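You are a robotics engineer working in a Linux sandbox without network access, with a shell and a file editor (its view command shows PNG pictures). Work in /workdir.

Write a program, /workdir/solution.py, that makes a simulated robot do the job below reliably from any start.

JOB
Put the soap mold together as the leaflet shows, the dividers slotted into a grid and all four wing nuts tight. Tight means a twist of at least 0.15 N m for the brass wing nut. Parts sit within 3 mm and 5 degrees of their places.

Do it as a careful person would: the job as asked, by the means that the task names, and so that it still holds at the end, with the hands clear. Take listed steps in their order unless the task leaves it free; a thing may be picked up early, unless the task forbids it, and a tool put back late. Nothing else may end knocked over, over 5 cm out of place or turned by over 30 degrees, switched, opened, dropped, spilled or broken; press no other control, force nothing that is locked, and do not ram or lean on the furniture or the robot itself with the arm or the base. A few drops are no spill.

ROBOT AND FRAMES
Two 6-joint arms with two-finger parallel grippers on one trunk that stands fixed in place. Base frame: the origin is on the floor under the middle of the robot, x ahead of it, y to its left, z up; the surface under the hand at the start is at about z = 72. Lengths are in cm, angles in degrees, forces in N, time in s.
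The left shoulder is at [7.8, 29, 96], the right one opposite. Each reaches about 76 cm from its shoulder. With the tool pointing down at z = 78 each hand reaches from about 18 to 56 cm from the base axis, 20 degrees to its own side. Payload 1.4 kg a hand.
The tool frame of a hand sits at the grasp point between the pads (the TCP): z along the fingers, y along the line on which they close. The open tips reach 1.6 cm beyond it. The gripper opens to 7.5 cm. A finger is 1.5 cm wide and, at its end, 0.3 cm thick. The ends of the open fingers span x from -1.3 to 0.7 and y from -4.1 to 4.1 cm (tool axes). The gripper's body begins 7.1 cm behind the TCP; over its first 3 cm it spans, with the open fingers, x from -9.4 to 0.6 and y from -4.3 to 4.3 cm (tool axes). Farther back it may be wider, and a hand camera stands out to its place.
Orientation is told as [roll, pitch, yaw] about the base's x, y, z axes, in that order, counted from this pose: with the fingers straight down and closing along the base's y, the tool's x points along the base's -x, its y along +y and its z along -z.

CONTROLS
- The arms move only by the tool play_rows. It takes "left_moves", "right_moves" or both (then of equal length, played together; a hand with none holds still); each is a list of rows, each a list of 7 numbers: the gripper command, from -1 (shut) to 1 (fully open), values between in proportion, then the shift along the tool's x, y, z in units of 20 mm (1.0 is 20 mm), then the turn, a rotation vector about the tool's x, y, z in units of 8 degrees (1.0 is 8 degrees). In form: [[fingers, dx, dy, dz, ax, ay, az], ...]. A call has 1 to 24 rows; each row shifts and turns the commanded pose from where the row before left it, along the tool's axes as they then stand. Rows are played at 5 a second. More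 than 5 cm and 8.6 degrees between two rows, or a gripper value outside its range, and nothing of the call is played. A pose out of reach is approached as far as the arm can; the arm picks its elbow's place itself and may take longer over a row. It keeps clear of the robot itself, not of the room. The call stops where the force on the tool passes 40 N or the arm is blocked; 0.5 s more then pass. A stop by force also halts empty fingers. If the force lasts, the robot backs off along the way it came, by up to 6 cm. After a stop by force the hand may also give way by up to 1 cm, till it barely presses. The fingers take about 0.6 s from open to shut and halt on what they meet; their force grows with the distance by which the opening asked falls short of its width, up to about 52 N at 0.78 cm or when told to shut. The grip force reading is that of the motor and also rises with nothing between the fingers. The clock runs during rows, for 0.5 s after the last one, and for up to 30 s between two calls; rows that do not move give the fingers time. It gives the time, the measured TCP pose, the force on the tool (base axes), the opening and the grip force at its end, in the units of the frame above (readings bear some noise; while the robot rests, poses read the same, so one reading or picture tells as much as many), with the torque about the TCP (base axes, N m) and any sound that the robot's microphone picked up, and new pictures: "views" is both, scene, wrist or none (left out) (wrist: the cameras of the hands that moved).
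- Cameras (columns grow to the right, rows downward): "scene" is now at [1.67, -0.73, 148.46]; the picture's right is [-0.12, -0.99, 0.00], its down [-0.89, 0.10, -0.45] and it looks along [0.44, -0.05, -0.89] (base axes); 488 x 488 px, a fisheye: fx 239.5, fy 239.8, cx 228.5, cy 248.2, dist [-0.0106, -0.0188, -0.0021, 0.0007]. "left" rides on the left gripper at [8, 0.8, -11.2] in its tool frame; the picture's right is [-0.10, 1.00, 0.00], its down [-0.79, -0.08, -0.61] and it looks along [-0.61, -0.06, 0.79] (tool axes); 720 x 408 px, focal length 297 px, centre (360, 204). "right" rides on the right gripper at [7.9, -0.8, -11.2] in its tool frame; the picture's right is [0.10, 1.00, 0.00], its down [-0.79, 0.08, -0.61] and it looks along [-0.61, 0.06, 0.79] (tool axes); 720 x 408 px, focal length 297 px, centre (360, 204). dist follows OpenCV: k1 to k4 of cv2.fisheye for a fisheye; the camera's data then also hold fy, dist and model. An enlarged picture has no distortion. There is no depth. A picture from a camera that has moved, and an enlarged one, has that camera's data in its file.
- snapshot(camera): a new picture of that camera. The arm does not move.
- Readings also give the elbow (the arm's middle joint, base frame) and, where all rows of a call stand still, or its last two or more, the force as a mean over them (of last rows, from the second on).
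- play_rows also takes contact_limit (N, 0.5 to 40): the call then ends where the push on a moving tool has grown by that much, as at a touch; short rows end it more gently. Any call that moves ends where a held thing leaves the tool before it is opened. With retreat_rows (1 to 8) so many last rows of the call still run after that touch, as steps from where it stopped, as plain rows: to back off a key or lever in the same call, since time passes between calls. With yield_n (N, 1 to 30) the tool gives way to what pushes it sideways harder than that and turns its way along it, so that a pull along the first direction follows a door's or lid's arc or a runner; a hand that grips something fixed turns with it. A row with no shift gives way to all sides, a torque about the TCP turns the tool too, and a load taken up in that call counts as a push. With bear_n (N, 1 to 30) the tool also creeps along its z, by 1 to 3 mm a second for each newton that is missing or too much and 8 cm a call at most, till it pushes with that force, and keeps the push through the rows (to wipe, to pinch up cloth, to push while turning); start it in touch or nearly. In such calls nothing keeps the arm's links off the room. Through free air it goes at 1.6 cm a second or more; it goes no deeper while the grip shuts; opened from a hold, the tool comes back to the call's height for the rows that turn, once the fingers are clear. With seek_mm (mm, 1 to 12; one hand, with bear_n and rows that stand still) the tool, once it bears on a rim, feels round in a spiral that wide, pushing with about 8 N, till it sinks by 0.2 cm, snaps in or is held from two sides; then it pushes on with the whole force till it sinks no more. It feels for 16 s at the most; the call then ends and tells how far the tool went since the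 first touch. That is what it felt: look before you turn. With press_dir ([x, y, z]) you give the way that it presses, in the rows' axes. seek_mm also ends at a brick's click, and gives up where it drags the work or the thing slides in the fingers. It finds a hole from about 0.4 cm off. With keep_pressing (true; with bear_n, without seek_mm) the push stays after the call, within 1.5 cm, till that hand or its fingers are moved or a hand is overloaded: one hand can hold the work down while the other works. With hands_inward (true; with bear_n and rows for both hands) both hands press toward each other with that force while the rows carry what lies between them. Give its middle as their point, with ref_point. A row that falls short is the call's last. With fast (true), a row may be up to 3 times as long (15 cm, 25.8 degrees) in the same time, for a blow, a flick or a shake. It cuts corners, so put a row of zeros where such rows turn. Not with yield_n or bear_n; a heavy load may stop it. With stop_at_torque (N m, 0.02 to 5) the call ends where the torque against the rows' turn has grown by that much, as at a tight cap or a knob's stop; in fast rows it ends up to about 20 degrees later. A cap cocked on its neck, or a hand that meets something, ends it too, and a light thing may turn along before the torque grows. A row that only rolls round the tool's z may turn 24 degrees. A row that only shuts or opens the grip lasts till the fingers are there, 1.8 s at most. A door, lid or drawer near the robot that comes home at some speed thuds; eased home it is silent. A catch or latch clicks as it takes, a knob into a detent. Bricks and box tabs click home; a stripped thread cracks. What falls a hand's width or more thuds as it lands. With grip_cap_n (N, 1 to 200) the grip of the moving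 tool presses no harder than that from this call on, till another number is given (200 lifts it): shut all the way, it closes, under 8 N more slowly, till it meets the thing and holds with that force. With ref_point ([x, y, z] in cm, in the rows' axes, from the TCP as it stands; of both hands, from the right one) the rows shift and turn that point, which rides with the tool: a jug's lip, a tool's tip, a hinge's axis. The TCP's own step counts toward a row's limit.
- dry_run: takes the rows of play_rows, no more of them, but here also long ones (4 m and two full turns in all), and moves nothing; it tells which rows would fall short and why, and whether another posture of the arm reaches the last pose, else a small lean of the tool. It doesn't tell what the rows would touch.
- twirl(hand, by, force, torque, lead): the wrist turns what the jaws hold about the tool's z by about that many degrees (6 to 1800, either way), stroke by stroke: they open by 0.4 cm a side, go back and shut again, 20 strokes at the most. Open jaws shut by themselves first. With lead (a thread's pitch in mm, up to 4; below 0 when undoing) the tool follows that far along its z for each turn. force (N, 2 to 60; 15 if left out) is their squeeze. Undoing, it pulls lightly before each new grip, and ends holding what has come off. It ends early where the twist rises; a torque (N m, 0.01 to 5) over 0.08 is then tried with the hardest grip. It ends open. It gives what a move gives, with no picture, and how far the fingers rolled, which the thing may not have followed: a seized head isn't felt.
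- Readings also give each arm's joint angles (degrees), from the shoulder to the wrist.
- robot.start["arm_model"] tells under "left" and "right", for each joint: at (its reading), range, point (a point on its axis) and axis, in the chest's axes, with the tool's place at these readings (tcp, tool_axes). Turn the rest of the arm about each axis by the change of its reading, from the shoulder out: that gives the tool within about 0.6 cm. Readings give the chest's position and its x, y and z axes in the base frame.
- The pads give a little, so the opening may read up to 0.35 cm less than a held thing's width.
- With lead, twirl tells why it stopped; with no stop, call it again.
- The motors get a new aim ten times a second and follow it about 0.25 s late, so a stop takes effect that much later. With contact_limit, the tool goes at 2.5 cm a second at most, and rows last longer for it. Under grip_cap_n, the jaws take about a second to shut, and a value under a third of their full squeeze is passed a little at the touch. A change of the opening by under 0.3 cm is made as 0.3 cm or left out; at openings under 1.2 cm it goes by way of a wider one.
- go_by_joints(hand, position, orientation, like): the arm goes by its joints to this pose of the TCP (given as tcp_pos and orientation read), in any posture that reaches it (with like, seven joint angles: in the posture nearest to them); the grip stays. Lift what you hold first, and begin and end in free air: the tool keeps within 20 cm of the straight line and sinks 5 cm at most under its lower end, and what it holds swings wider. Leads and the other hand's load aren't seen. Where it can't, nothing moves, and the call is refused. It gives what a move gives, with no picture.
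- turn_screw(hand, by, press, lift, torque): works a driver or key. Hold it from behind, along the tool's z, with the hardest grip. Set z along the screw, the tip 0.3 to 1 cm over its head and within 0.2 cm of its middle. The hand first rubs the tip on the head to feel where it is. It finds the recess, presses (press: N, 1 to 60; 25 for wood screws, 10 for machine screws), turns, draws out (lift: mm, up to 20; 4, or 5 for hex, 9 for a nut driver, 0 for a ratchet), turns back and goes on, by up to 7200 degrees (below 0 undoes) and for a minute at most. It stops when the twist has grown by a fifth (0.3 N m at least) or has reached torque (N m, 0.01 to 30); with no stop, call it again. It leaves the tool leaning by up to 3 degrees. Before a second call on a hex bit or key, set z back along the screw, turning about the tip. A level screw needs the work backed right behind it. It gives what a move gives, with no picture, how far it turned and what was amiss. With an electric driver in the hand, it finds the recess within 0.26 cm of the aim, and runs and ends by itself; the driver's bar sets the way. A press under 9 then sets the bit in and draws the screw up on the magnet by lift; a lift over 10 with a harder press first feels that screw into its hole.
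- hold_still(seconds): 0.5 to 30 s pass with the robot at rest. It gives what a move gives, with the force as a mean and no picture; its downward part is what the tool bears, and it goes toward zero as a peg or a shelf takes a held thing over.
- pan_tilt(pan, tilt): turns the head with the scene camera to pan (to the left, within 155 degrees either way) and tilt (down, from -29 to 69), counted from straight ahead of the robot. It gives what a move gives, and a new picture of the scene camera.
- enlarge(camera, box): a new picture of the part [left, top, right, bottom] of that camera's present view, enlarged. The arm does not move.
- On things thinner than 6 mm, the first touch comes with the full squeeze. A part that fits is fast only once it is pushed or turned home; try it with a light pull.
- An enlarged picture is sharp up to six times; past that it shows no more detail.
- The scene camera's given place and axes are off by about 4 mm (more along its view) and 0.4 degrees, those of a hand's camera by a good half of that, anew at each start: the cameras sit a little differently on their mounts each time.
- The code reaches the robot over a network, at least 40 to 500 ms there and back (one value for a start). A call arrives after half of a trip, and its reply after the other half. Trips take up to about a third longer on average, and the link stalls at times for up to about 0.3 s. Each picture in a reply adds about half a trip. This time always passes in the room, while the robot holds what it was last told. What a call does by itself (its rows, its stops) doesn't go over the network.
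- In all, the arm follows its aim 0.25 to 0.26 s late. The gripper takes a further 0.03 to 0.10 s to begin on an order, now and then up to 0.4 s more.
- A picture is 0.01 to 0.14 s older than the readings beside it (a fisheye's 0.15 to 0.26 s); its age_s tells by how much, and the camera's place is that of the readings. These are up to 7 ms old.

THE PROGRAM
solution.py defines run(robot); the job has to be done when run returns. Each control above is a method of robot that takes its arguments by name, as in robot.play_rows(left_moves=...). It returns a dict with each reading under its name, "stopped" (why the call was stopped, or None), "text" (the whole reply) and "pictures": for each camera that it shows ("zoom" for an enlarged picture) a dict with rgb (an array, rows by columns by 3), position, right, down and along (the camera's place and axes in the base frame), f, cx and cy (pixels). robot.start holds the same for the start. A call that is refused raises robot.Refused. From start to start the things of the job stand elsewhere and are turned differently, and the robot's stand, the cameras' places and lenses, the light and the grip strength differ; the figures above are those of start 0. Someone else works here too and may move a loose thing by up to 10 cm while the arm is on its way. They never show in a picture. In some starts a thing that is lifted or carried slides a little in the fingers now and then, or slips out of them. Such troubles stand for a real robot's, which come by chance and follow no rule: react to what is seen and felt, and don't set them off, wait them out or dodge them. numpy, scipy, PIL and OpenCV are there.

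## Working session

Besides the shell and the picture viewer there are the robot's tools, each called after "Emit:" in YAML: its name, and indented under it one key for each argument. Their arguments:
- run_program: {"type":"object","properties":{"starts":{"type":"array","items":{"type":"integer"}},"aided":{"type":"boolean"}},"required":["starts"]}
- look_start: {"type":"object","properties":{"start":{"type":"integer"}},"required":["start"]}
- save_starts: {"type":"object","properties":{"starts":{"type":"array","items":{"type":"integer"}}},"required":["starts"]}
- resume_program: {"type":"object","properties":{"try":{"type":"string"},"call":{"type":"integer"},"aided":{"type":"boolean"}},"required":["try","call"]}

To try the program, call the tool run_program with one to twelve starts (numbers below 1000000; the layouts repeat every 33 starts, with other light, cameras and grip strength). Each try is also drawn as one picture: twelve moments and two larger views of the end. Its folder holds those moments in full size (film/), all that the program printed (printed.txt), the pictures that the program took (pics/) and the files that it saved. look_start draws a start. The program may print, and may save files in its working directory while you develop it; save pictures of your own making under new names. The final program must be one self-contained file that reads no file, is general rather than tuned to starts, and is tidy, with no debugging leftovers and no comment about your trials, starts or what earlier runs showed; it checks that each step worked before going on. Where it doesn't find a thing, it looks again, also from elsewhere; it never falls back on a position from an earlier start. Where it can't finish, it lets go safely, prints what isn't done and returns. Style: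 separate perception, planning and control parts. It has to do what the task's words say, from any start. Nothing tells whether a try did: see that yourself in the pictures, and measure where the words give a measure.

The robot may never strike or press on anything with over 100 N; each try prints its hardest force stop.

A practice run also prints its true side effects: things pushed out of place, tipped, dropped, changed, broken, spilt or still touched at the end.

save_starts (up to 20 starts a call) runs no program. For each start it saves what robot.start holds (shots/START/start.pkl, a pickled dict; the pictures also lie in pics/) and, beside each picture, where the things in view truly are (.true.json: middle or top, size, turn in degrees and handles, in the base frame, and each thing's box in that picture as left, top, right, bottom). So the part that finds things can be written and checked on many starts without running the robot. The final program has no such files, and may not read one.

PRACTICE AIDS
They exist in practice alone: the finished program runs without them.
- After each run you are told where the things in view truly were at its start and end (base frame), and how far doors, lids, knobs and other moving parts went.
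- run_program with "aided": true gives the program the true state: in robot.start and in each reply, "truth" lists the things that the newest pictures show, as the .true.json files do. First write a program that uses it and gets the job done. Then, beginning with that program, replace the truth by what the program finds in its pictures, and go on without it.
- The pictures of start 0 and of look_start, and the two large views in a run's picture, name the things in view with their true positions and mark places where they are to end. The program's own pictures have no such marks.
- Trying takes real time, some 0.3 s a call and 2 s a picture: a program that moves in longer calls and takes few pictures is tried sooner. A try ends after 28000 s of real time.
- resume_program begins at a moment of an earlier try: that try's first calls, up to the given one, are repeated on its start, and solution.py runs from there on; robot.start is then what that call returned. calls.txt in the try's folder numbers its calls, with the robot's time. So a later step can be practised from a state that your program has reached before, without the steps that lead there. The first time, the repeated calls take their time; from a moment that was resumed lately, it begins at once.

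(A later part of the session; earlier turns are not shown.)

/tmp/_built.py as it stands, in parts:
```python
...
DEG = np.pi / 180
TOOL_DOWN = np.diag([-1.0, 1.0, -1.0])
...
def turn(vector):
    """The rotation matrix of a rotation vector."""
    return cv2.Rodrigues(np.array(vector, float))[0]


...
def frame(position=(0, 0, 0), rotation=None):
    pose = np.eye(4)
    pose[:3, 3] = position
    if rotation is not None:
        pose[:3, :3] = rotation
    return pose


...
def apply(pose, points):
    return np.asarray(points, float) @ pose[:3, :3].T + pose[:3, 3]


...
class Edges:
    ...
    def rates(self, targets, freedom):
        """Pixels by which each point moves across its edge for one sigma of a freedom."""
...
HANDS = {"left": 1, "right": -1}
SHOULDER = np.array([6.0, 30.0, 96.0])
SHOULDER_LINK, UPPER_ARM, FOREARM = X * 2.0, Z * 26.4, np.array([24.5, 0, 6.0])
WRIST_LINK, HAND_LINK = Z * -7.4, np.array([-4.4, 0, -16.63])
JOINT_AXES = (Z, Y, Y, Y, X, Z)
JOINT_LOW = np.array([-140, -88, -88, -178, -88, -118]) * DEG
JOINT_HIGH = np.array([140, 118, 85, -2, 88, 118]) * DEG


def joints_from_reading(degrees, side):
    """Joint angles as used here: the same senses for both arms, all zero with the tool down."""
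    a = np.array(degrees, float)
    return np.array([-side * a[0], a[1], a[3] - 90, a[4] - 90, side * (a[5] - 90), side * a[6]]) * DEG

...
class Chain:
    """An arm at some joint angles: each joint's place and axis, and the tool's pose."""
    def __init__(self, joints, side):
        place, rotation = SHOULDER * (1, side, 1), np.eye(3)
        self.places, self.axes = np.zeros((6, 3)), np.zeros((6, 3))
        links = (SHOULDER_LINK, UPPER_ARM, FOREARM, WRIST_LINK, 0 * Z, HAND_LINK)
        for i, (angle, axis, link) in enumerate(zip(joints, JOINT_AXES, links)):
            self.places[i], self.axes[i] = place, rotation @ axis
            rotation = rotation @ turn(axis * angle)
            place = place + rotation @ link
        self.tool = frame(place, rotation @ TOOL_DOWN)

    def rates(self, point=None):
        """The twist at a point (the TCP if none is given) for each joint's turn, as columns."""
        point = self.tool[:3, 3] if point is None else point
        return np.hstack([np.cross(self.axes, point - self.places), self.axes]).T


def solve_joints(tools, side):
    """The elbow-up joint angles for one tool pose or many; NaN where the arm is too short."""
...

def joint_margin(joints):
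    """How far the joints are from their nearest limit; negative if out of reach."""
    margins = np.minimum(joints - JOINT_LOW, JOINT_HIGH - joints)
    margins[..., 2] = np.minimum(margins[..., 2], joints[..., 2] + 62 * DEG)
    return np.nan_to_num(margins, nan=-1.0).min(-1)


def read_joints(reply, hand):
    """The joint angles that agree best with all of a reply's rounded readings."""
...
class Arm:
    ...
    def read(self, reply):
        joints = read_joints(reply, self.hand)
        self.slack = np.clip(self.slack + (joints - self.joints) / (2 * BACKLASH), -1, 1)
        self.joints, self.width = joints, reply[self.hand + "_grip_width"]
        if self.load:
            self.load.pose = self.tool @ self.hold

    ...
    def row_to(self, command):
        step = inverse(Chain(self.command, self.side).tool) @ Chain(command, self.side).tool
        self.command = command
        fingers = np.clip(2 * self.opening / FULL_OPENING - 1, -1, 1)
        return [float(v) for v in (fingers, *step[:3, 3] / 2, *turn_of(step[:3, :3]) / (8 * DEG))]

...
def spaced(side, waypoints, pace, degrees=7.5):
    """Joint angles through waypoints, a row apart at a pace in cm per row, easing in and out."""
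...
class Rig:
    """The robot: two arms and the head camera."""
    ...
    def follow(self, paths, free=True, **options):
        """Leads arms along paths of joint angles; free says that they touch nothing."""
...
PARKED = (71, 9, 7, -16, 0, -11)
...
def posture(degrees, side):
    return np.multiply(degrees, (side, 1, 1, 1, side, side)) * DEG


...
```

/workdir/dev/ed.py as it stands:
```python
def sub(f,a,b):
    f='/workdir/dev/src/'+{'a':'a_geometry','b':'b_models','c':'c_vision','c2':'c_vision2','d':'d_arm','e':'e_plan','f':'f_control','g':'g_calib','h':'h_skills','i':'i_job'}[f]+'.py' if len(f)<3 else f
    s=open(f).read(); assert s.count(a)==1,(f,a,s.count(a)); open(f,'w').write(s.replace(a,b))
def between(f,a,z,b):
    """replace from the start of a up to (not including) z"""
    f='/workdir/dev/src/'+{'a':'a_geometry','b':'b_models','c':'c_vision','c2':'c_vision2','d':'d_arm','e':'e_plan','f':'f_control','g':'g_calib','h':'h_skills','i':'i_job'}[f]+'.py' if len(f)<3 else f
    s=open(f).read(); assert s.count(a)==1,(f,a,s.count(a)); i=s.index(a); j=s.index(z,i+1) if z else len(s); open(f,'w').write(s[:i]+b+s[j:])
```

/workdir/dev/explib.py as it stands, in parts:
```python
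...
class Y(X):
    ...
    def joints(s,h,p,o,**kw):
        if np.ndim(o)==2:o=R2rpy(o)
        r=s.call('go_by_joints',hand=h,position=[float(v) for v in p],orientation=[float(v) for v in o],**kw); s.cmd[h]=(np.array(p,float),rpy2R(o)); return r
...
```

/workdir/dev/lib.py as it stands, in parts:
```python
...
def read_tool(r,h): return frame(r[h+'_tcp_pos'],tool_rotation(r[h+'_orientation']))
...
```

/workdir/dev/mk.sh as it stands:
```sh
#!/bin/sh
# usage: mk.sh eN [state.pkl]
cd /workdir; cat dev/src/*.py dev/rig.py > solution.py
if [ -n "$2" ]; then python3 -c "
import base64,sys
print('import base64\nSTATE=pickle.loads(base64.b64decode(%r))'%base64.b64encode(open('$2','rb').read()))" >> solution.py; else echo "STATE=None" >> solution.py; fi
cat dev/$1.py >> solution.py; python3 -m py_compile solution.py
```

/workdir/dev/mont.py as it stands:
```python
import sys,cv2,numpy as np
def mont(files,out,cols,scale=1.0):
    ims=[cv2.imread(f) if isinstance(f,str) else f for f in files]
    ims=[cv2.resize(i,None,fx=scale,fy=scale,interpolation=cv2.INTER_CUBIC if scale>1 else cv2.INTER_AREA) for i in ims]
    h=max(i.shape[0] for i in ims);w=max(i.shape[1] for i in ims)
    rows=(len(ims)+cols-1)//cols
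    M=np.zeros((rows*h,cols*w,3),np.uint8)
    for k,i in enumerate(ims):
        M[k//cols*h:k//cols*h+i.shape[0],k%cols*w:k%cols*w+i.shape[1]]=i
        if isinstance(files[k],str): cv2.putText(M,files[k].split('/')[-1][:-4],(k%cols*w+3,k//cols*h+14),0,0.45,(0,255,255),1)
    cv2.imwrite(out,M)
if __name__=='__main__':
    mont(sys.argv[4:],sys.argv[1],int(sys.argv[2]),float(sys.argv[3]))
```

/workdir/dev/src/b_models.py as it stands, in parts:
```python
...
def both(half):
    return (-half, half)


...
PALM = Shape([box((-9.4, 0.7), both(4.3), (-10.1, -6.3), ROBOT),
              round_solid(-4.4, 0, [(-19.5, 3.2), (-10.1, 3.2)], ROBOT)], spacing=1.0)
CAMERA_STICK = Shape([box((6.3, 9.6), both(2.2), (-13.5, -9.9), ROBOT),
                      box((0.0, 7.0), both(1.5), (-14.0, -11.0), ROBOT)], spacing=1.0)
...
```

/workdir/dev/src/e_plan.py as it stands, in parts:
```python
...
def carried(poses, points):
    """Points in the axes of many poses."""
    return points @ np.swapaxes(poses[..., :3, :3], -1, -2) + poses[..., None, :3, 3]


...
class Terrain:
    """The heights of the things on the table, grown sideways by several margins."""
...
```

```bash
cd /workdir; cat > dev/calls.py <<'E'
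import pickle,sys,numpy as np
np.set_printoptions(precision=2,suppress=True,linewidth=220)
L=pickle.load(open('/workdir/runs/%s/log.pkl'%sys.argv[1],'rb'))
a,b=int(sys.argv[2]),int(sys.argv[3])
for i in range(a,min(b+1,len(L))):
    n,kw,r,_=L[i]
    hs=[h for h in('left','right') if h+'_moves' in kw or kw.get('hand')==h]
    if not hs: print(i,n,kw if n!='start' else '');continue
    for h in hs:
        print(i,'%.0fs'%r['time'],n[:4],h[0],len(kw.get(h+'_moves',[])),{k:v for k,v in kw.items() if 'moves' not in k} or '','p',r[h+'_tcp_pos'],'o',r[h+'_orientation'],'j',r[h+'_joint angles'],'F',r[h+'_ft_force'],'T',r[h+'_ft_torque'],'w',r[h+'_grip_width'],r[h+'_gripper_force'],r['stopped'] or '')
    if len(sys.argv)>4: print('   ',[l for l in r['text'].split('\n') if not l.startswith(('left_','right_','time','chest','head','truth'))])
E
python3 dev/calls.py 018_start3 26 37 t | cut -c1-600; python3 dev/calls.py 018_start11 14 34 | cut -c1-330; head -22 runs/018_start0/printed.txt
```

```text
26 80s play l 4  p [23.95, 26.17, 85.32] o [-0.4, -2.8, -115.7] j [23.3, -13.3, 0.0, 145.9, 48.0, 87.2, -92.5] F [0.7, 0.4, -3.4] T [-0.04, -0.03, -0.01] w 3.33 0.0 
    ["left joints allow a turn about the tool's z of: [20.0, -230.0]"]
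27 snapshot {'camera': 'left'}
28 85s play l 17  p [29.15, 12.19, 78.37] o [14.5, -22.9, -38.9] j [46.3, 14.9, 0.0, 140.1, 4.1, 107.3, 7.1] F [-0.9, 1.9, 1.7] T [0.01, 0.05, -0.03] w 5.42 0.1 
    ["left hand out of reach, approached as far as the arm can: row 13 (row 13: the arm would meet the robot's body; short by 1.4 cm and 6.0 degrees)", "left joints allow a turn about the tool's z of: [110.0, 0.0]"]
29 snapshot {'camera': 'left'}
30 enlarge {'camera': 'left', 'box': [196, 137, 361, 230]}
31 87s play l 11  p [28.97, 12.63, 78.34] o [15.0, -21.5, -40.3] j [46.0, 14.9, 0.0, 140.1, 5.1, 107.1, 5.6] F [-0.1, 0.2, 0.3] T [0.02, 0.03, -0.03] w 5.42 0.1 
    ["left hand out of reach, approached as far as the arm can: row 2 (row 2: the arm would meet the robot's body; short by 0.8 cm and 4.0 degrees)", "left joints allow a turn about the tool's z of: [110.0, 0.0]"]
32 88s play l 6  p [28.94, 12.59, 78.34] o [14.9, -21.6, -40.0] j [46.1, 14.8, 0.0, 140.1, 5.1, 107.1, 5.9] F [1.0, -0.6, -1.2] T [-0.02, 0.03, -0.03] w 5.42 0.1 
    ["left hand out of reach, approached as far as the arm can: row 1 (row 1: the arm would meet the robot's body; short by 1.3 cm and 7.0 degrees)", "left joints allow a turn about the tool's z of: [110.0, 0.0]"]
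33 89s play l 4  p [28.95, 12.59, 78.34] o [14.9, -21.6, -40.0] j [46.1, 14.8, 0.0, 140.1, 5.1, 107.1, 5.9] F [-0.1, -0.5, -0.2] T [0.0, 0.02, -0.07] w 5.42 0.0 
    ["left hand out of reach, approached as far as the arm can: row 1 (row 1: the arm would meet the robot's body; short by 1.6 cm and 8.0 degrees)", "left joints allow a turn about the tool's z of: [110.0, 0.0]"]
34 90s play l 3  p [28.95, 12.59, 78.34] o [14.9, -21.6, -40.0] j [46.1, 14.8, 0.0, 140.1, 5.1, 107.1, 5.9] F [-0.7, 0.0, -0.7] T [-0.01, 0.06, -0.01] w 5.42 0.1 
    ["left hand out of reach, approached as far as the arm can: row 1 (row 1: the arm would meet the robot's body; short by 1.9 cm and 7.0 degrees)", "left joints allow a turn about the tool's z of: [110.0, 0.0]"]
35 92s play l 20  p [29.39, 12.05, 78.41] o [15.3, -23.0, -39.6] j [46.5, 15.3, 0.0, 139.6, 4.0, 107.9, 6.7] F [0.8, -0.3, 1.3] T [0.04, 0.01, -0.01] w 5.42 0.0 
    ["left hand out of reach, approached as far as the arm can: row 10 (row 10: the arm would meet the robot's body; short by 0.5 cm and 2.0 degrees)", "left joints allow a turn about the tool's z of: [110.0, 0.0]"]
36 97s play l 1 {'grip_cap_n': 6} p [29.26, 12.19, 78.33] o [15.5, -22.6, -39.3] j [46.6, 15.5, 0.0, 139.6, 4.3, 108.2, 7.1] F [-0.2, -0.4, -0.1] T [0.04, 0.05, 0.0] w 0.0 39.6 
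    ["left joints allow a turn about the tool's z of: [110.0, 0.0]"]
37 98s play l 1  p [29.27, 12.16, 78.33] o [15.5, -22.7, -39.3] j [46.6, 15.5, 0.0, 139.6, 4.3, 108.2, 7.1] F [0.1, 0.1, 0.5] T [0.02, 0.0, 0.01] w 5.45 0.0 
    ["left joints allow a turn about the tool's z of: [110.0, 0.0]"]
14 54s play l 18  p [14.06, 55.69, 96.84] o [-0.4, 0.3, 59.9] j [-71.0, 9.1, 0.0, 97.4, 73.8, 89.7, -11.0] F [0.9, 1.4, -1.4] T [0.05, 0.03, 0.01] w 7.5 0.1 
15 57s play r 12  p [25.28, -13.32, 75.93] o [-0.4, -40.3, 87.7] j [26.3, 14.3, 0.0, 156.9, -13.7, 55.6, -54.2] F [1.5, 2.1, -1.9] T [-0.11, 0.05, -0.1] w 5.4 0.0 
16 snapshot {'camera': 'right'}
17 enlarge {'camera': 'right', 'box': [261, 81, 462, 195]}
18 59s play r 3  p [24.86, -11.99, 73.39] o [0.5, -39.4, 86.9] j [30.2, 23.2, 0.0, 156.4, -23.5, 57.6, -49.8] F [0.1, -2.2, 3.5] T [-0.01, 0.08, 0.05] w 5.4 0.1 
19 60s play r 2  p [24.84, -11.87, 73.0] o [1.1, -39.4, 85.8] j [30.5, 24.7, 0.0, 156.3, -25.1, 57.8, -48.7] F [-2.6, -9.9, 21.9] T [-0.03, 0.29, 0.38] w 5.4 0.1 
20 65s play r 1 {'grip_cap_n': 6} p [24.88, -11.83, 72.96] o [1.1, -40.1, 85.3] j [30.3, 25.1, 0.0, 156.7, -26.6, 57.4, -48.1] F [-2.7, -10.8, 20.6] T [-0.06, 0.06, 0.1] w 4.5 4.9 
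21 66s play r 1  p [25.15, -11.84, 73.02] o [0.4, -40.2, 85.5] j [30.0, 25.1, 0.0, 156.7, -27.1, 57.6, -48.1] F [-0.1, 0.3, -1.6] T [-0.02, -0.05, -0.05] w 5.19 0.1 stopped in row 1 (right hand): the force on the tool passed its limit at 45 N (the readings are from after the stop); the commanded pose is now the measured one
22 67s play r 3  p [24.81, -12.66, 76.33] o [0.7, -39.9, 85.7] j [28.6, 12.7, 0.0, 157.1, -13.6, 57.0, -50.2] F [0.8, 2.1, -1.6] T [-0.04, 0.01, -0.07] w 5.4 0.0 
23 73s play r 23  p [14.09, -55.65, 96.87] o [0.2, 0.3, -60.0] j [-70.8, 9.0, 0.0, 97.5, 73.9, 89.9, -10.8] F [-0.5, 2.8, -1.6] T [-0.01, -0.04, 0.02] w 5.4 0.1 
24 enlarge {'camera': 'scene', 'box': [68, 175, 218, 325]}
25 enlarge {'camera': 'scene', 'box': [158, 175, 308, 325]}
26 enlarge {'camera': 'scene', 'box': [250, 175, 400, 325]}
27 80s play r 24  p [24.76, -13.31, 75.72] o [0.6, -39.8, 87.2] j [26.8, 14.5, 0.0, 157.3, -13.6, 55.8, -53.8] F [0.2, -0.5, 2.0] T [-0.04, 0.04, -0.03] w 5.4 0.1 
28 snapshot {'camera': 'right'}
29 enlarge {'camera': 'right', 'box': [253, 83, 454, 197]}
30 82s play r 3  p [24.79, -12.08, 73.5] o [0.9, -39.9, 87.0] j [29.6, 22.9, 0.0, 156.5, -22.8, 56.7, -50.6] F [-0.3, -2.1, 2.7] T [-0.02, 0.07, 0.05] w 5.4 0.1 
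31 83s play r 1  p [25.1, -11.77, 73.67] o [-0.4, -40.8, 88.4] j [29.7, 23.0, 0.0, 156.5, -23.9, 56.3, -51.1] F [0.4, -1.0, 2.1] T [-0.05, 0.04, -0.05] w 5.4 0.1 
32 84s play r 1  p [24.64, -12.05, 73.51] o [1.0, -40.0, 87.8] j [29.6, 23.0, 0.0, 156.4, -22.5, 56.3, -51.4] F [-0.2, -0.7, 1.0] T [-0.03, 0.02, -0.01] w 5.4 0.2 
33 85s play r 1  p [24.93, -11.96, 73.58] o [0.8, -40.4, 87.2] j [29.5, 23.0, 0.0, 156.3, -23.0, 56.3, -50.7] F [1.1, 1.8, -1.7] T [-0.07, 0.04, -0.01] w 5.4 0.1 
34 86s play r 2  p [25.07, -11.73, 73.03] o [0.1, -40.1, 87.6] j [30.2, 25.0, 0.0, 156.1, -25.4, 57.0, -50.2] F [0.7, -0.2, 1.0] T [0.01, 0.12, 0.04] w 5.4 0.0 stopped in row 2 (right hand): the force on the tool passed its limit at 40 N (the readings are from after the stop); the commanded pose is now the measured one
17 61s take right nut 0.49 [ 0.07  0.16  0.01 -0.95 -0.21 -0.91] skew [0. 0. 0.]
19 65s   down [ 0.15 -0.07  0.14 -0.12  0.04 -0.29]
20 67s   shut 3.33 [ 0.15 -0.02  0.15  0.14  0.22 -0.48]
23 68s   held 0.5 3.33 [-0.01  0.05  0.16  0.42 -1.71 -0.14] ([36.7, 4.9, 74.3], 28.0, 90, [73.5, 75.1])
27 80s   set [ 0.12 -0.02  0.29  0.05 -0.25 -0.03]
31 84s   lies 0.53 [ 0.16 -0.01  0.    0.    0.    0.05]
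31 84s   true ([17.9, 13.7, 73.0], -100.0, 0, [72.0, 73.9])
37 103s take left nut 0.46 [-0.08  0.2   0.    0.64 -0.06  1.97] skew [0. 0. 0.]
40 107s   down [-0.06  0.18  0.14  0.5   0.36  0.42]
41 110s   shut 3.31 [0.09 0.06 0.15 0.35 0.09 0.52]
44 112s   held 0.47 3.31 [-0.01  0.19  0.25  1.27  1.01  0.02] ([40.1, -7.2, 74.0], 163.0, 90, [73.2, 74.7])
47 119s   set [ 0.15 -0.11 -0.06 -0.14 -0.15  0.08]
51 122s   lies 0.48 [ 0.39  0.22 -0.12 -0.   19.8  -1.75]
51 122s   true ([30.2, 20.8, 72.7], 179.0, 90, [71.5, 74.0])
54 129s take left nut 0.41 [-0.28 -0.05 -0.01  0.08  1.52  1.67] skew [0. 0. 0.]
57 134s   down [ 0.08 -0.23  0.07 -0.32 -0.22  0.06]
58 136s   shut 3.24 [ 0.13 -0.3   0.08 -0.54 -0.32  0.08]
61 137s   held 0.26 3.24 [-0.09  0.02  0.13  3.91 -5.15 -1.49] ([35.5, -20.4, 73.8], -93.0, 89, [72.5, 75.1])
65 150s ASTRAY the nut has slipped out of the fingers
70 156s lost [('nut', 0.06)]
73 164s take left nut 0.14 [-0.01  0.01  0.    0.   -0.    1.65] skew [0. 0. 0.]
73 164s ASTRAY the nut is not where it was
```

View /workdir/runs/018_start11/film.png

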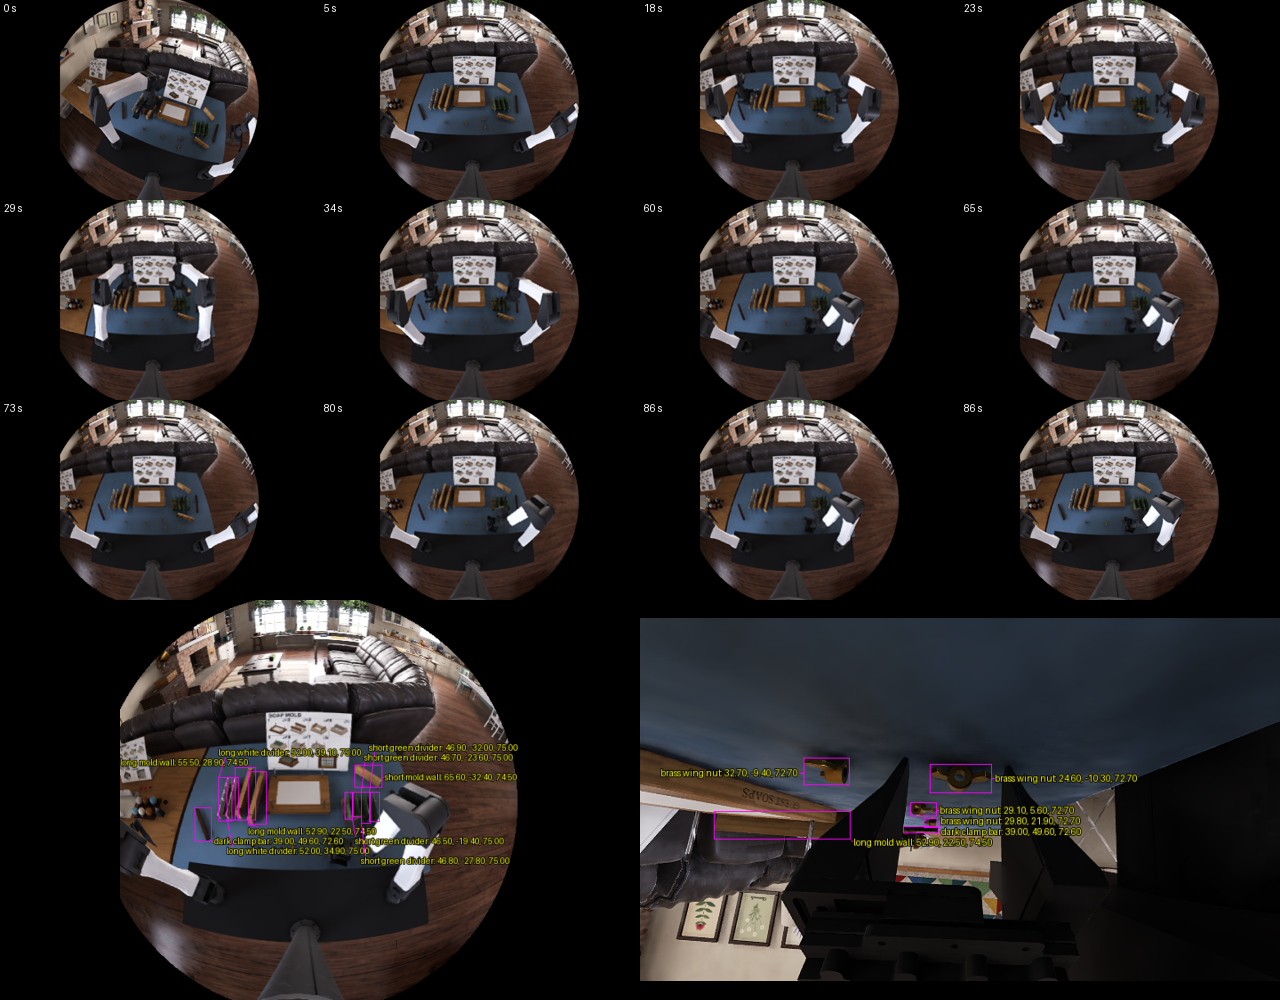

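```bash
cd /workdir; cat > dev/e14.py <<'E'
def go(robot):
    MAX_CALLS[0]=520;MAX_WALL[0]=500
    rig=Rig(robot);L,R=rig.arms
    home=np.array([-20,20,0,-20,0,0])*DEG
    rig.follow({L:spaced(1,[L.joints,home],3.5),R:spaced(-1,[R.joints,posture(PARKED,-1)],3.5)})
    rnd=np.random.default_rng(int(robot.start['left_tcp_pos'][0]*100));out=[]
    c0=L.command.copy()
    while len(out)<450:
        p=np.array([rnd.uniform(16,38),rnd.uniform(-15,60),rnd.uniform(73.5,92)])
        t=rnd.uniform(0,50)*DEG;a=rnd.uniform(0,2*np.pi)
        T=frame(p,turn(np.array([np.cos(a),np.sin(a),0])*t)@turn(Z*rnd.uniform(0,2*np.pi))@TOOL_DOWN)
        q=solve_joints(T,1)
        if not joint_margin(q)>2*DEG: continue
        P=apply(T,Terrain.HAND)
        if P[:,0].min()>19 and q[2]<60*DEG and q[3]>-120*DEG: continue
        if P[:,0].min()<8: continue
        L.command=c0.copy();path=np.linspace(c0,q,25)[1:]
        rows=[L.row_to(j) for j in path]
        try: txt=robot.dry_run(left_moves=rows)['text']
        except robot.Refused as e: txt='REFUSED '+str(e)
        out.append((path,txt))
    pickle.dump(out,open('dry.pkl','wb'))
    for o in out[:4]: print(o[1][:500])
E
sh dev/mk.sh e14
cat > dev/t23.py <<'E'
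exec(open('dev/lib.py').read())
D=[]
for run in glob.glob('runs/018_*')+['runs/017_start0']:
    L=pickle.load(open(run+'/log.pkl','rb'))
    cmd={h:read_tool(L[0][2],h) for h in HANDS}
    for n,kw,r,_ in L[1:]:
        if n!='play_rows': continue
        for h in HANDS:
            if h+'_moves' not in kw: continue
            for row in kw[h+'_moves']: cmd[h]=cmd[h]@frame(np.array(row[1:4])*2,turn(np.array(row[4:])*8*DEG))
            if r['stopped'] or 'out of reach' in r['text']: cmd[h]=None
            if cmd[h] is None: break
            q=read_joints(r,h);qc=solve_joints(cmd[h],HANDS[h])
            J=Chain(q,HANDS[h]).rates();tau=J[:3].T@np.array(r[h+'_ft_force'])/100+J[3:].T@np.array(r[h+'_ft_torque'])
            D.append(np.r_[(qc-q)/DEG,tau,np.linalg.norm(r[h+'_ft_force'])])
        if any(v is None for v in cmd.values()): break
D=np.array(D);print(len(D))
for j in range(6):
    A=np.c_[D[:,j]*DEG,np.ones(len(D))];s=np.linalg.lstsq(A,D[:,6+j],rcond=None)[0]
    print(j,s,'corr',np.corrcoef(D[:,j],D[:,6+j])[0,1].round(2),'sd e',D[:,j].std().round(2),'sd tau',D[:,6+j].std().round(2))
print(D[np.argsort(-D[:,-1])[:12]])
E
python3 dev/t23.py
```

```text
119
0 [-46.01   0.01] corr -0.57 sd e 0.28 sd tau 0.39
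1 [-22.55  -0.13] corr -0.45 sd e 0.81 sd tau 0.7
2 [-56.59  -0.04] corr -0.49 sd e 0.46 sd tau 0.92
3 [-1.83 -0.01] corr -0.02 sd e 0.51 sd tau 0.68
4 [-6.49 -0.01] corr -0.23 sd e 0.33 sd tau 0.16
5 [-6.99 -0.01] corr -0.42 sd e 0.34 sd tau 0.1
[[ 0.8   2.43 -0.52 -2.74 -0.52 -0.23 -1.01 -3.2   0.96  0.39  0.52  0.01 24.17]
 [ 1.03  1.95 -0.91 -1.19 -0.88  0.34 -1.45 -2.96  1.21  0.36  0.12 -0.06 23.42]
 [-0.12  1.2  -0.42 -0.69 -0.11  0.11  0.57 -1.9   0.75 -0.17 -0.26  0.01 13.08]
 [ 0.43 -0.73 -0.07  0.57 -0.44 -0.73 -0.36 -0.8  -2.5  -2.35 -0.14  0.02 10.13]
 [-0.08  0.78 -0.12 -0.28  0.45 -0.12  0.57 -1.56 -0.22 -0.46  0.04 -0.03  7.75]
 [ 0.32  1.13 -0.07 -0.9  -0.6  -0.31  0.16 -0.84  0.71  0.78 -0.07 -0.15  7.63]
 [-0.31  0.38 -0.2   0.05 -0.4  -0.53 -0.59  1.04  1.94  1.68  0.04  0.23  7.22]
 [-0.01  1.55  0.33 -0.89  0.9   0.01  0.29 -1.74 -0.65  0.21 -0.65  0.03  7.2 ]
 [-0.31  0.56  0.11  0.07 -0.03 -0.05  0.18  0.99  2.21  1.56  0.06  0.1   6.52]
 [-0.28 -1.02  0.76 -0.58 -0.33 -0.06  0.96 -0.26 -1.81 -1.21  0.24  0.25  6.22]
 [ 0.16  0.86 -0.8   0.29  0.55  0.32  0.41  0.81  1.65  1.45 -0.04 -0.21  6.2 ]
 [-0.2   1.1  -1.17  0.76 -0.73 -0.36 -0.36  0.63  1.53  1.4   0.08  0.18  6.14]]
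```

Emit:
run_program:
  starts: [0,3]
  aided: true

```text
start 0: the program ran to its end; ended at 109 s after 451 calls; force stops 0; side effects: none; picture: runs/019_start0/film.png
truly, at the start (base frame, cm): long mold wall middle [49.6, 15.8, 74.5], turned 1.0 degrees; short mold wall middle [59.3, -30.0, 74.5], turned -83.0 degrees; dark clamp bar middle [38.5, -48.8, 72.6], turned -29.0 degrees; long mold wall middle [59.3, 23.2, 74.5], turned -4.0 degrees; short mold wall middle [68.0, -28.6, 74.5], turned -96.0 degrees; dark clamp bar middle [56.3, 46.7, 72.6], turned 139.0 degrees; long white divider middle [49.4, 33.7, 75.0], turned 2.0 degrees; long white divider middle [49.5, 29.5, 75.0], turned 2.0 degrees; short green divider middle [45.6, -20.9, 75.0], turned 5.0 degrees; short green divider middle [46.0, -25.1, 75.0], turned 5.0 degrees; short green divider middle [46.4, -29.3, 75.0], turned 5.0 degrees; short green divider middle [46.8, -33.5, 75.0], turned 5.0 degrees; brass wing nut middle [40.3, -7.5, 72.7], turned 163.0 degrees; brass wing nut middle [35.6, -20.3, 72.7], turned -95.0 degrees; brass wing nut middle [36.9, 5.0, 72.7], turned 28.0 degrees; brass wing nut middle [39.4, -38.6, 72.7], turned 1.0 degrees
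truly, at the end (base frame, cm): long mold wall middle [49.6, 15.8, 74.5], turned 1.0 degrees; short mold wall middle [59.3, -30.0, 74.5], turned -83.0 degrees; dark clamp bar middle [38.5, -48.8, 72.6], turned -29.0 degrees; long mold wall middle [59.3, 23.2, 74.5], turned -4.0 degrees; short mold wall middle [68.0, -28.6, 74.5], turned -96.0 degrees; dark clamp bar middle [56.3, 46.7, 72.6], turned 139.0 degrees; long white divider middle [49.4, 33.7, 75.0], turned 2.0 degrees; long white divider middle [49.5, 29.5, 75.0], turned 2.0 degrees; short green divider middle [45.6, -20.9, 75.0], turned 5.0 degrees; short green divider middle [46.0, -25.1, 75.0], turned 5.0 degrees; short green divider middle [46.4, -29.3, 75.0], turned 5.0 degrees; short green divider middle [46.8, -33.5, 75.0], turned 5.0 degrees; brass wing nut middle [40.3, -7.5, 72.7], turned 163.0 degrees; brass wing nut middle [35.6, -20.3, 72.7], turned -95.0 degrees; brass wing nut middle [36.9, 5.0, 72.7], turned 28.0 degrees; brass wing nut middle [39.4, -38.6, 72.7], turned 1.0 degrees
every row is in reach
left hand would fall short: row 24 (row 24: the arm would meet the robot's body; short by 0.6 cm and 2.0 degrees; no clear posture reaches the last pose from here; it does with the tool turned by [-15.0, 0.0, 3.0] degrees about the base axes)
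every row is in reach
every row is in reach
wall 86 s, cpu 4 s, 452 calls

start 3: the program ran to its end; ended at 84 s after 451 calls; force stops 0; side effects: none; picture: runs/019_start3/film.png
truly, at the start (base frame, cm): long mold wall middle [57.0, 18.9, 74.5], turned -2.0 degrees; short mold wall middle [36.7, 1.9, 74.5], turned 102.0 degrees; dark clamp bar middle [56.9, -49.1, 72.6], turned -5.0 degrees; long mold wall middle [47.3, 24.4, 74.5], turned 3.0 degrees; short mold wall middle [61.6, -32.1, 74.5], turned 83.0 degrees; dark clamp bar middle [39.0, 43.7, 72.6], turned 129.0 degrees; long white divider middle [59.4, 37.1, 75.0], turned 7.0 degrees; long white divider middle [59.9, 33.0, 75.0], turned 7.0 degrees; short green divider middle [47.3, -22.6, 75.0], turned -9.0 degrees; short green divider middle [46.7, -26.7, 75.0], turned -9.0 degrees; short green divider middle [46.0, -30.9, 75.0], turned -9.0 degrees; short green divider middle [45.3, -35.0, 75.0], turned -9.0 degrees; brass wing nut middle [34.1, -10.3, 72.7], turned -91.0 degrees; brass wing nut middle [29.1, -14.4, 72.7], turned -142.0 degrees; brass wing nut middle [31.2, 3.2, 72.7], turned -98.0 degrees; brass wing nut middle [53.4, -42.5, 72.7], turned -15.0 degrees
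truly, at the end (base frame, cm): long mold wall middle [57.0, 18.9, 74.5], turned -2.0 degrees; short mold wall middle [36.7, 1.9, 74.5], turned 102.0 degrees; dark clamp bar middle [56.9, -49.1, 72.6], turned -5.0 degrees; long mold wall middle [47.3, 24.4, 74.5], turned 3.0 degrees; short mold wall middle [61.6, -32.1, 74.5], turned 83.0 degrees; dark clamp bar middle [39.0, 43.7, 72.6], turned 129.0 degrees; long white divider middle [59.4, 37.1, 75.0], turned 7.0 degrees; long white divider middle [59.9, 33.0, 75.0], turned 7.0 degrees; short green divider middle [47.3, -22.6, 75.0], turned -9.0 degrees; short green divider middle [46.7, -26.7, 75.0], turned -9.0 degrees; short green divider middle [46.0, -30.9, 75.0], turned -9.0 degrees; short green divider middle [45.3, -35.0, 75.0], turned -9.0 degrees; brass wing nut middle [34.1, -10.3, 72.7], turned -91.0 degrees; brass wing nut middle [29.1, -14.4, 72.7], turned -142.0 degrees; brass wing nut middle [31.2, 3.2, 72.7], turned -98.0 degrees; brass wing nut middle [53.4, -42.5, 72.7], turned -15.0 degrees
every row is in reach
left hand would fall short: row 21, 22, 23, 24 (row 21: the arm would meet the robot's body; short by 0.8 cm and 2.0 degrees; no clear posture reaches the last pose from here; it does with the tool turned by [-28.0, 12.0, -1.0] degrees about the base axes)
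left hand would fall short: row 23, 24 (row 23: the arm would meet the robot's body; short by 0.3 cm and 1.0 degrees; no clear posture reaches the last pose from here; it does with the tool turned by [-12.0, 9.0, 0.0] degrees about the base axes)
every row is in reach
wall 74 s, cpu 4 s, 452 calls
```

```bash
cd /workdir; cat > dev/t24.py <<'E'
exec(open('dev/lib.py').read())
import re
from plot import *
D=sum([pickle.load(open(f'runs/019_start{s}/dry.pkl','rb')) for s in (0,3)],[])
print(collections.Counter(re.sub(r'[-\d.,]+','',t)[:100] for _,t in D).most_common(8))
OK=[];BAD=[]
for path,t in D:
    m=re.search(r'\(row (\d+): ([^;]*);',t)
    if not m: OK.append(path[-1]) if 'every row' in t else None;continue
    i=int(m[1])-1
    BAD.append((path[i],m[2],t))
    if i: OK.append(path[i-1])
pickle.dump((OK,BAD),open('/tmp/dry.pkl','wb'))
print(len(OK),collections.Counter(b[1] for b in BAD))
def feats(q):
    c=Chain(q,1);T=c.tool
    cam=apply(T,CAMERA_STICK.corners);palm=apply(T,PALM.solids[0].corners)
    return np.r_[c.places[3],c.places[4],cam[cam[:,0].argmin()],palm[palm[:,0].argmin()],q/DEG]
for q,w,t in BAD[:40]: print(w[15:],feats(q).round(0))
E
cat dev/plot.py | head -30; python3 dev/t24.py
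```

```text
import numpy as np,cv2
COL=[(0,0,220),(0,150,0),(220,0,0),(0,150,200),(200,0,200),(150,150,0),(0,0,0),(120,120,120)]
def plot(series,title='',w=330,h=230,dots=False):
    im=np.full((h,w,3),255,np.uint8)
    X=np.concatenate([np.ravel(s[0]) for s in series]);Y=np.concatenate([np.ravel(s[1]) for s in series])
    x0,x1,y0,y1=np.nanmin(X),np.nanmax(X)+1e-9,np.nanmin(Y),np.nanmax(Y)+1e-9
    f=lambda x,y:(int(35+(x-x0)/(x1-x0)*(w-42)),int(h-16-(y-y0)/(y1-y0)*(h-34)))
    if y0<0<y1: cv2.line(im,f(x0,0),f(x1,0),(210,210,210))
    if x0<0<x1: cv2.line(im,f(0,y0),f(0,y1),(210,210,210))
    for k,s in enumerate(series):
        P=[f(a,b) for a,b in zip(s[0],s[1])]
        for a,b in zip(P,P[1:]):
            if not dots: cv2.line(im,a,b,COL[k%8],1,cv2.LINE_AA)
        for a in P: cv2.circle(im,a,2 if dots else 1,COL[k%8],-1)
    T=lambda t,p:cv2.putText(im,t,p,0,.38,(0,0,0),1,cv2.LINE_AA)
    T(title,(60,11));T('%.2f'%y1,(0,22));T('%.2f'%y0,(0,h-16));T('%.2f'%x0,(35,h-3));T('%.2f'%x1,(w-45,h-3))
    return im
[('every row is in reach', 656), ("left hand would fall short: row  (row : the arm would meet the robot's body; short by  cm and  degre", 75), ("left hand would fall short: row   (row : the arm would meet the robot's body; short by  cm and  degr", 56), ("left hand would fall short: row    (row : the arm would meet the robot's body; short by  cm and  deg", 47), ("left hand would fall short: row     (row : the arm would meet the robot's body; short by  cm and  de", 35), ("left hand would fall short: row      (row : the arm would meet the robot's body; short by  cm and  d", 18), ("left hand would fall short: row       (row : the arm would meet the robot's body; short by  cm and  ", 9), ("left hand would fall short: row        (row : the arm would meet the robot's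 body; short by  cm and ", 2)]
900 Counter({"the arm would meet the robot's body": 244})
eet the robot's body [ 31.  24.  97.  29.  25.  90.  15.  18.  84.  20.  27.  81. -13.  28.  50. -62.  12.  58.]
eet the robot's body [ 24.  40. 109.  22.  39. 102.  22.  36.  94.  13.  41.  95.  30.  -7.  52. -33.  22. 112.]
eet the robot's body [ 24.   8. 101.  24.   8.  93.  24.  13.  86.  17.   5.  84. -51.  23.  42. -65.  -5. -68.]
eet the robot's body [ 25.  29. 101.  24.  29.  94.  10.  36.  91.  16.  31.  85.  -2.   8.  63. -61.  17. -27.]
eet the robot's body [  22.   42.   98.   23.   42.   91.   15.   54.   85.   16.   45.   81.   36.   17.   62.  -79.    2. -102.]
eet the robot's body [  23.   16.   98.   25.   13.   91.   15.   12.   81.   24.    9.   83.  -41.   22.   58. -106.   21.   31.]
eet the robot's body [ 29.  26. 101.  27.  26.  94.  21.  36.  83.  18.  27.  85. -10.  15.  53. -49. -28. -86.]
eet the robot's body [ 23.  30. 104.  23.  30.  97.  15.  18.  95.  17.  27.  91.   1.  -7.  66. -60.  -3.  65.]
eet the robot's body [ 18.  15. 104.  20.  13.  98.  20.  16.  93.  14.   7.  93. -51.  -1.  61. -85. -17. -56.]
eet the robot's body [ 21.  -6. 105.  20.  -4.  98.  20.   2.  97.  16.  -3.  89. -68.  36.   8. -24.  23. -43.]
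eet the robot's body [ 19.  30. 112.  23.  31. 105.  12.  31.  96.  21.  34.  97.   2. -30.  60. -60.  -8.   3.]
eet the robot's body [ 25.  25. 103.  24.  26.  96.  14.  36.  91.  17.  28.  87. -13.   2.  60. -55.   4. -40.]
eet the robot's body [ 27.  20. 104.  25.  21.  97.  13.  15.  89.  17.  24.  88. -25.   8.  52. -41.  16.  80.]
eet the robot's body [ 18.   3.  93.  18.   2.  85.  22.   6.  85.  16.   4.  77. -67.  42.  38. -87.  32. -89.]
eet the robot's body [ 23.  20. 105.  22.  21.  97.  23.  27.  91.  16.  20.  87. -30.  -0.  59. -53.   8. -91.]
eet the robot's body [ 20. -11. 106.  20. -11.  98.  18.  -7.  95.  16. -17.  91. -72.  43.  -6. -41.   4. -19.]
eet the robot's body [ 25.  -4. 106.  26.  -4.  99.  13.   3.  93.  17.  -6.  90. -60.  34.   8. -47. -17.  16.]
eet the robot's body [ 18.  37. 106.  19.  38.  98.  18.  33.  96.  16.  42.  90.  31. -17.  69. -62. -11.  64.]
eet the robot's body [ 25. -10. 104.  24. -10.  97.  17.   3.  90.  18.  -6.  87. -65.  46.  -8. -36.  -5.  -7.]
eet the robot's body [ 25.   7. 104.  25.   7.  96.  11.   2.  92.  17.   8.  87. -50.  20.  36. -53.  -9.  80.]
eet the robot's body [ 25.  39. 109.  24.  39. 101.  15.  50.  95.  17.  41.  92.  26.  -5.  51. -39.   2. -88.]
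eet the robot's body [ 31.  -6.  97.  31.  -5.  89.  15.  -6.  92.  21. -12.  86. -55.  54.  -4. -46. -40.  46.]
eet the robot's body [ 24.  22. 110.  24.  22. 102.  11.  28. 100.  19.  23.  95. -23.  -9.  52. -41.  23.  -4.]
eet the robot's body [ 21.  11. 110.  21.  12. 102.  17.  26.  96.  16.  17.  92. -51.   0.  43. -41.  -1. -35.]
eet the robot's body [ 22.  -3. 105.  22.  -3.  98.  25.   2.  96.  16.  -1.  91. -64.  31.  16. -44.   7. -83.]
eet the robot's body [ 30.  42. 105.  27.  40.  98.  18.  27. 100.  18.  33.  93.  26.  12.  44. -27. -14.  37.]
eet the robot's body [ 22.  28. 102.  23.  27.  95.  12.  34.  89.  17.  26.  88.  -9.  -4.  70. -77. -15. -31.]
eet the robot's body [ 19.   9. 105.  18.  11.  97.  20.  16.  98.  14.  14.  90. -57.   9.  48. -43.  26. -73.]
eet the robot's body [ 22.   5. 105.  21.   5.  98.  22.  11.  96.  16.   4.  90. -58.  19.  35. -47.   9. -61.]
eet the robot's body [  20.   36.   97.   24.   38.   90.   14.   37.   80.   22.   32.   83.   24.   18.   73. -118.  -33.  -30.]
eet the robot's body [ 27.  25. 103.  25.  26.  96.  17.  13.  92.  17.  22.  88. -12.   7.  57. -52. -10.  77.]
eet the robot's body [ 33.  36. 100.  28.  35.  94.  24.  28.  91.  17.  35.  89.  12.  23.  45. -28.  -9.  94.]
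eet the robot's body [ 22.   4. 103.  22.   3.  96.  21.   8.  93.  17.  -0.  89. -59.  23.  34. -59.   1. -48.]
eet the robot's body [ 23.  20. 108.  23.  20. 101.  11.  12.  98.  16.  19.  94. -32.  -8.  55. -48.  -1.  73.]
eet the robot's body [ 27.   2.  99.  24.   5.  93.  24.  12.  89.  14.  10.  88. -54.  36.  24. -22.  -5. -96.]
eet the robot's body [ 25.  34. 106.  23.  33.  99.  20.  29.  93.  17.  38.  90.  11.  -6.  58. -42.   3.  82.]
eet the robot's body [ 28.  32. 103.  26.  32.  96.  12.  25.  96.  17.  28.  88.   5.   9.  55. -46. -33.  17.]
eet the robot's body [ 29.  11.  95.  29.  11.  88.  14.  16.  84.  18.   7.  82. -40.  36.  39. -75. -35.   1.]
eet the robot's body [  20.   31.   93.   20.   31.   85.   17.   38.   82.   15.   32.   74.    3.   35.   76. -110.   33.  -95.]
eet the robot's body [ 37.  11.  96.  32.  14.  91.  23.   1.  89.  21.  10.  87. -32.  43.  21. -21. -18. 101.]
```

```bash
cd /workdir; cat > dev/t25.py <<'E'
exec(open('dev/lib.py').read())
OK,BAD=pickle.load(open('/tmp/dry.pkl','rb'))
Q=np.array(OK+[b[0] for b in BAD]);y=np.r_[np.zeros(len(OK)),np.ones(len(BAD))]
T=np.array([Chain(q,1).tool for q in Q])
H=Terrain.HAND+np.outer(Terrain.SIDES*3.75,Y)
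grp=np.where(Terrain.SIDES!=0,0,np.where(H[:,0]>1.5,2,np.where(H[:,2]>-10.5,1,3)))
P=carried(T,H)
def dist(X0,Z0,Y0):
    d=np.stack([P[...,0]-X0,P[...,2]-Z0,np.abs(P[...,1])-Y0],-1)
    return np.linalg.norm(np.maximum(d,0),axis=-1)+np.minimum(d.max(-1),0)
from scipy.optimize import minimize
def loss(v):
    d=(dist(*v[:3])-v[3:][grp]).min(1)
    return np.log1p(np.exp(np.clip((2*y-1)*d/.4,-30,4))).sum()
for z0 in (86,90):
    s=minimize(loss,[13,z0,42,2,2,2,2],method='Powell');v=s.x
    d=(dist(*v[:3])-v[3:][grp]).min(1);print(v,s.fun,((d<0)!=y).sum(),np.sort(d[y==1])[-12:],np.sort(d[y==0])[:12])
i=np.argsort(-d*y)[:8]
for k in i: print(d[k].round(1),Q[k]/DEG,T[k][:3,3],P[k][P[k][:,0].argmin()])
pickle.dump((T,y),open('/tmp/ty.pkl','wb'))
E
python3 dev/t25.py
```

```text
[15.54 85.41 42.72  0.6   0.68 -0.25 -7.22] 261.91229334638945 87 [0.9  0.9  0.93 0.98 1.02 1.09 1.16 2.31 3.74 3.97 5.52 7.31] [-1.82 -1.19 -1.18 -0.98 -0.92 -0.81 -0.73 -0.58 -0.53 -0.49 -0.44 -0.43]
[15.55 85.41 42.73  0.59  0.67 -0.25 -9.16] 261.9081154371231 87 [0.89 0.91 0.93 0.98 1.02 1.09 1.16 2.31 3.74 3.97 5.52 7.31] [-1.82 -1.19 -1.19 -0.97 -0.92 -0.81 -0.73 -0.58 -0.52 -0.5  -0.43 -0.43]
7.3 [  1.83 -30.3   59.95 -59.74  -8.27   2.78] [27.15 28.07 89.07] [12.08 31.25 95.55]
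5.5 [-10.67 -10.97  55.61 -52.98  -5.71   3.14] [23.09 24.85 84.67] [11.68 25.61 96.85]
4.0 [ 17.81 -12.83  52.54 -46.02  31.49  14.26] [19.83 42.6  88.22] [11.28 34.21 95.41]
3.7 [-23.46  -8.73  51.5  -40.77  23.42  -3.78] [22.38 30.39 87.48] [11.14 27.85 99.58]
2.3 [ 10.56 -32.23  54.92 -25.    -7.31 -73.56] [17.99 34.34 89.96] [ 10.88  43.43 102.05]
1.2 [ -6.3    8.45  65.22 -69.08  11.73   0.6 ] [18.54 31.97 77.02] [ 9.32 28.7  86.99]
1.1 [  3.57   7.26  61.38 -84.96  28.55  22.55] [27.91 37.84 78.52] [16.   29.19 86.42]
1.0 [ -55.64   41.05   13.58  -25.69   -5.36 -101.18] [23.71  8.95 77.68] [15.92  7.99 87.64]
```

```bash
cd /workdir; python3 - <<'E'
import sys;sys.path.insert(0,'dev')
from ed import *
sub('d','''def joint_margin(joints):''','''def read_tools(joints, side):
    """The tool's poses as the robot reads them, for many sets of joint angles."""
    poses = np.tile(frame(SHOULDER * (1, side, 1)), (len(joints), 1, 1))
    for angles, axis, link in zip(joints.T, JOINT_AXES, LINKS):
        poses[:, :3, :3] = poses[:, :3, :3] @ Rotation.from_rotvec(np.outer(angles, axis)).as_matrix()
        poses[:, :3, 3] += poses[:, :3, :3] @ link
    return poses @ frame(rotation=TOOL_DOWN)


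def body_margin(joints, side):
    """How far the hand stays from where the robot keeps it off its trunk and off its own shoulder."""
    tools = read_tools(joints, side)
    x, y, z = np.moveaxis(HAND_OUTLINE @ np.swapaxes(tools[:, :3, :3], 1, 2) + tools[:, None, :3, 3], 2, 0)
    trunk = np.max([x - TRUNK[0], np.abs(y) - TRUNK[1], z - TRUNK[2]], 0)
    shoulder = np.hypot(x - SHOULDER[0], y - side * SHOULDER[1]) - 7.5
    return np.minimum(trunk, shoulder).min(1)


def joint_margin(joints):''')
sub('d','JOINT_AXES = (Z, Y, Y, Y, X, Z)\n','LINKS = (SHOULDER_LINK, UPPER_ARM, FOREARM, WRIST_LINK, 0 * Z, HAND_LINK)\nJOINT_AXES = (Z, Y, Y, Y, X, Z)\n')
sub('d','''        links = (SHOULDER_LINK, UPPER_ARM, FOREARM, WRIST_LINK, 0 * Z, HAND_LINK)
        for i, (angle, axis, link) in enumerate(zip(joints, JOINT_AXES, links)):''','''        for i, (angle, axis, link) in enumerate(zip(joints, JOINT_AXES, LINKS)):''')
sub('d','''JOINT_HIGH = np.array([140, 118, 85, -2, 88, 118]) * DEG
''','''JOINT_HIGH = np.array([140, 118, 85, -2, 88, 118]) * DEG
STIFFNESS = np.array([8000, 8000, 8000, 2500, 1000, 1000])      # of the joints, in N cm per radian
TRUNK = (17.0, 44.0, 87.0)                                      # the hands must stay beyond one of these
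HAND_OUTLINE = np.array([(x, y * side, z) for side in both(1) for x, y, z in [
    (0, 4.1, 1.6), (0.7, 5.5, -6.3), (-9.4, 5.5, -6.3), (-9.4, 4.3, -10.1), (9.6, 2.2, -9.9), (9.6, 2.2, -13.5),
    (4.0, 2.0, -11.0), (-4.4, 5.0, -6.3)]])
''')
E
cat > dev/t26.py <<'E'
exec(open('dev/lib.py').read())
OK,BAD=pickle.load(open('/tmp/dry.pkl','rb'))
a=body_margin(np.array(OK),1);b=body_margin(np.array([x[0] for x in BAD]),1)
print(np.sort(b)[-20:],np.percentile(b,[10,50,90]),(a<0).mean(),np.sort(a)[:10])
E
python3 dev/t26.py; ls runs/018_start0/pics | grep zoom.png | tr '\n' ' '; grep -n "enlarge.*scene" runs/018_start0/calls.txt | head -9
```

```text
[0.26 0.32 0.32 0.35 0.43 0.48 0.55 0.59 0.6  0.72 0.72 0.77 0.81 0.84 1.   1.03 1.05 1.08 1.09 1.32] [-2.06 -0.95  0.15] 0.21555555555555556 [-3.97 -3.59 -2.85 -2.82 -2.76 -2.57 -2.42 -2.37 -2.36 -2.27]
003_zoom.png 004_zoom.png 005_zoom.png 022_zoom.png 030_zoom.png 040_zoom.png 048_zoom.png 057_zoom.png 065_zoom.png 069_zoom.png 077_zoom.png 086_zoom.png 087_zoom.png 088_zoom.png 091_zoom.png 094_zoom.png 095_zoom.png 096_zoom.png 099_zoom.png 102_zoom.png 103_zoom.png 104_zoom.png 108_zoom.png 110_zoom.png 111_zoom.png 112_zoom.png 116_zoom.png 118_zoom.png 119_zoom.png 120_zoom.png 124_zoom.png 126_zoom.png 127_zoom.png 128_zoom.png 132_zoom.png 134_zoom.png 135_zoom.png 136_zoom.png 
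```

```bash
cd /workdir; cat > dev/t26.py <<'E'
exec(open('dev/lib.py').read())
from scipy.optimize import minimize
OK,BAD=pickle.load(open('/tmp/dry.pkl','rb'))
Q=np.array(OK+[b[0] for b in BAD]);Yb=np.r_[np.zeros(len(OK)),np.ones(len(BAD))];T=read_tools(Q,1)
def marg(v):
    H=np.array([(x,y*s,z) for s in (1,-1) for x,y,z in [(0,4.1,1.6),v[4:7],v[7:10],v[10:13],v[13:16],v[16:19]]])
    x,y,z=np.moveaxis(carried(T,H),2,0)
    return np.minimum(np.max([x-v[0],np.abs(y)-v[1],z-v[2]],0),np.hypot(x-6,y-30)-v[3]).min(1)
v0=np.array([16.,43,86,7, .7,5,-6.3, -9.4,4.5,-6.3, -9.4,4.3,-10.1, 9.6,2.2,-9.9, 9.6,2.2,-13.5])
def loss(v): return (np.log1p(np.exp(np.clip((2*Yb-1)*(marg(v)+.15*(2*Yb-1)*0)/.25,-30,6)))*(1+2*Yb)).sum()+.3*((v-v0)**2).sum()
v=minimize(loss,v0,method='Powell').x;print(v);m=marg(v)
print(np.sort(m[Yb==1])[-15:],np.percentile(m[Yb==1],[10,50,90]),(m[Yb==0]<0).mean(),np.sort(m[Yb==0])[:10])
E
python3 dev/t26.py; python3 dev/mont.py /tmp/m.png 2 1 runs/018_start0/pics/087_zoom.png runs/018_start0/pics/103_zoom.png
```

```text
[ 16.68  44.38  86.41   6.51   0.17   6.05  -3.45  -9.86   5.35  -4.69  -8.79   4.76 -10.27   9.05   1.29 -11.32   9.57   1.43 -12.84]
[0.15 0.16 0.16 0.24 0.25 0.26 0.28 0.33 0.35 0.36 0.4  0.52 0.71 1.07 1.81] [-1.33 -0.66  0.03] 0.12 [-2.18 -1.92 -1.91 -1.64 -1.42 -1.42 -1.38 -1.19 -1.15 -1.07]
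```

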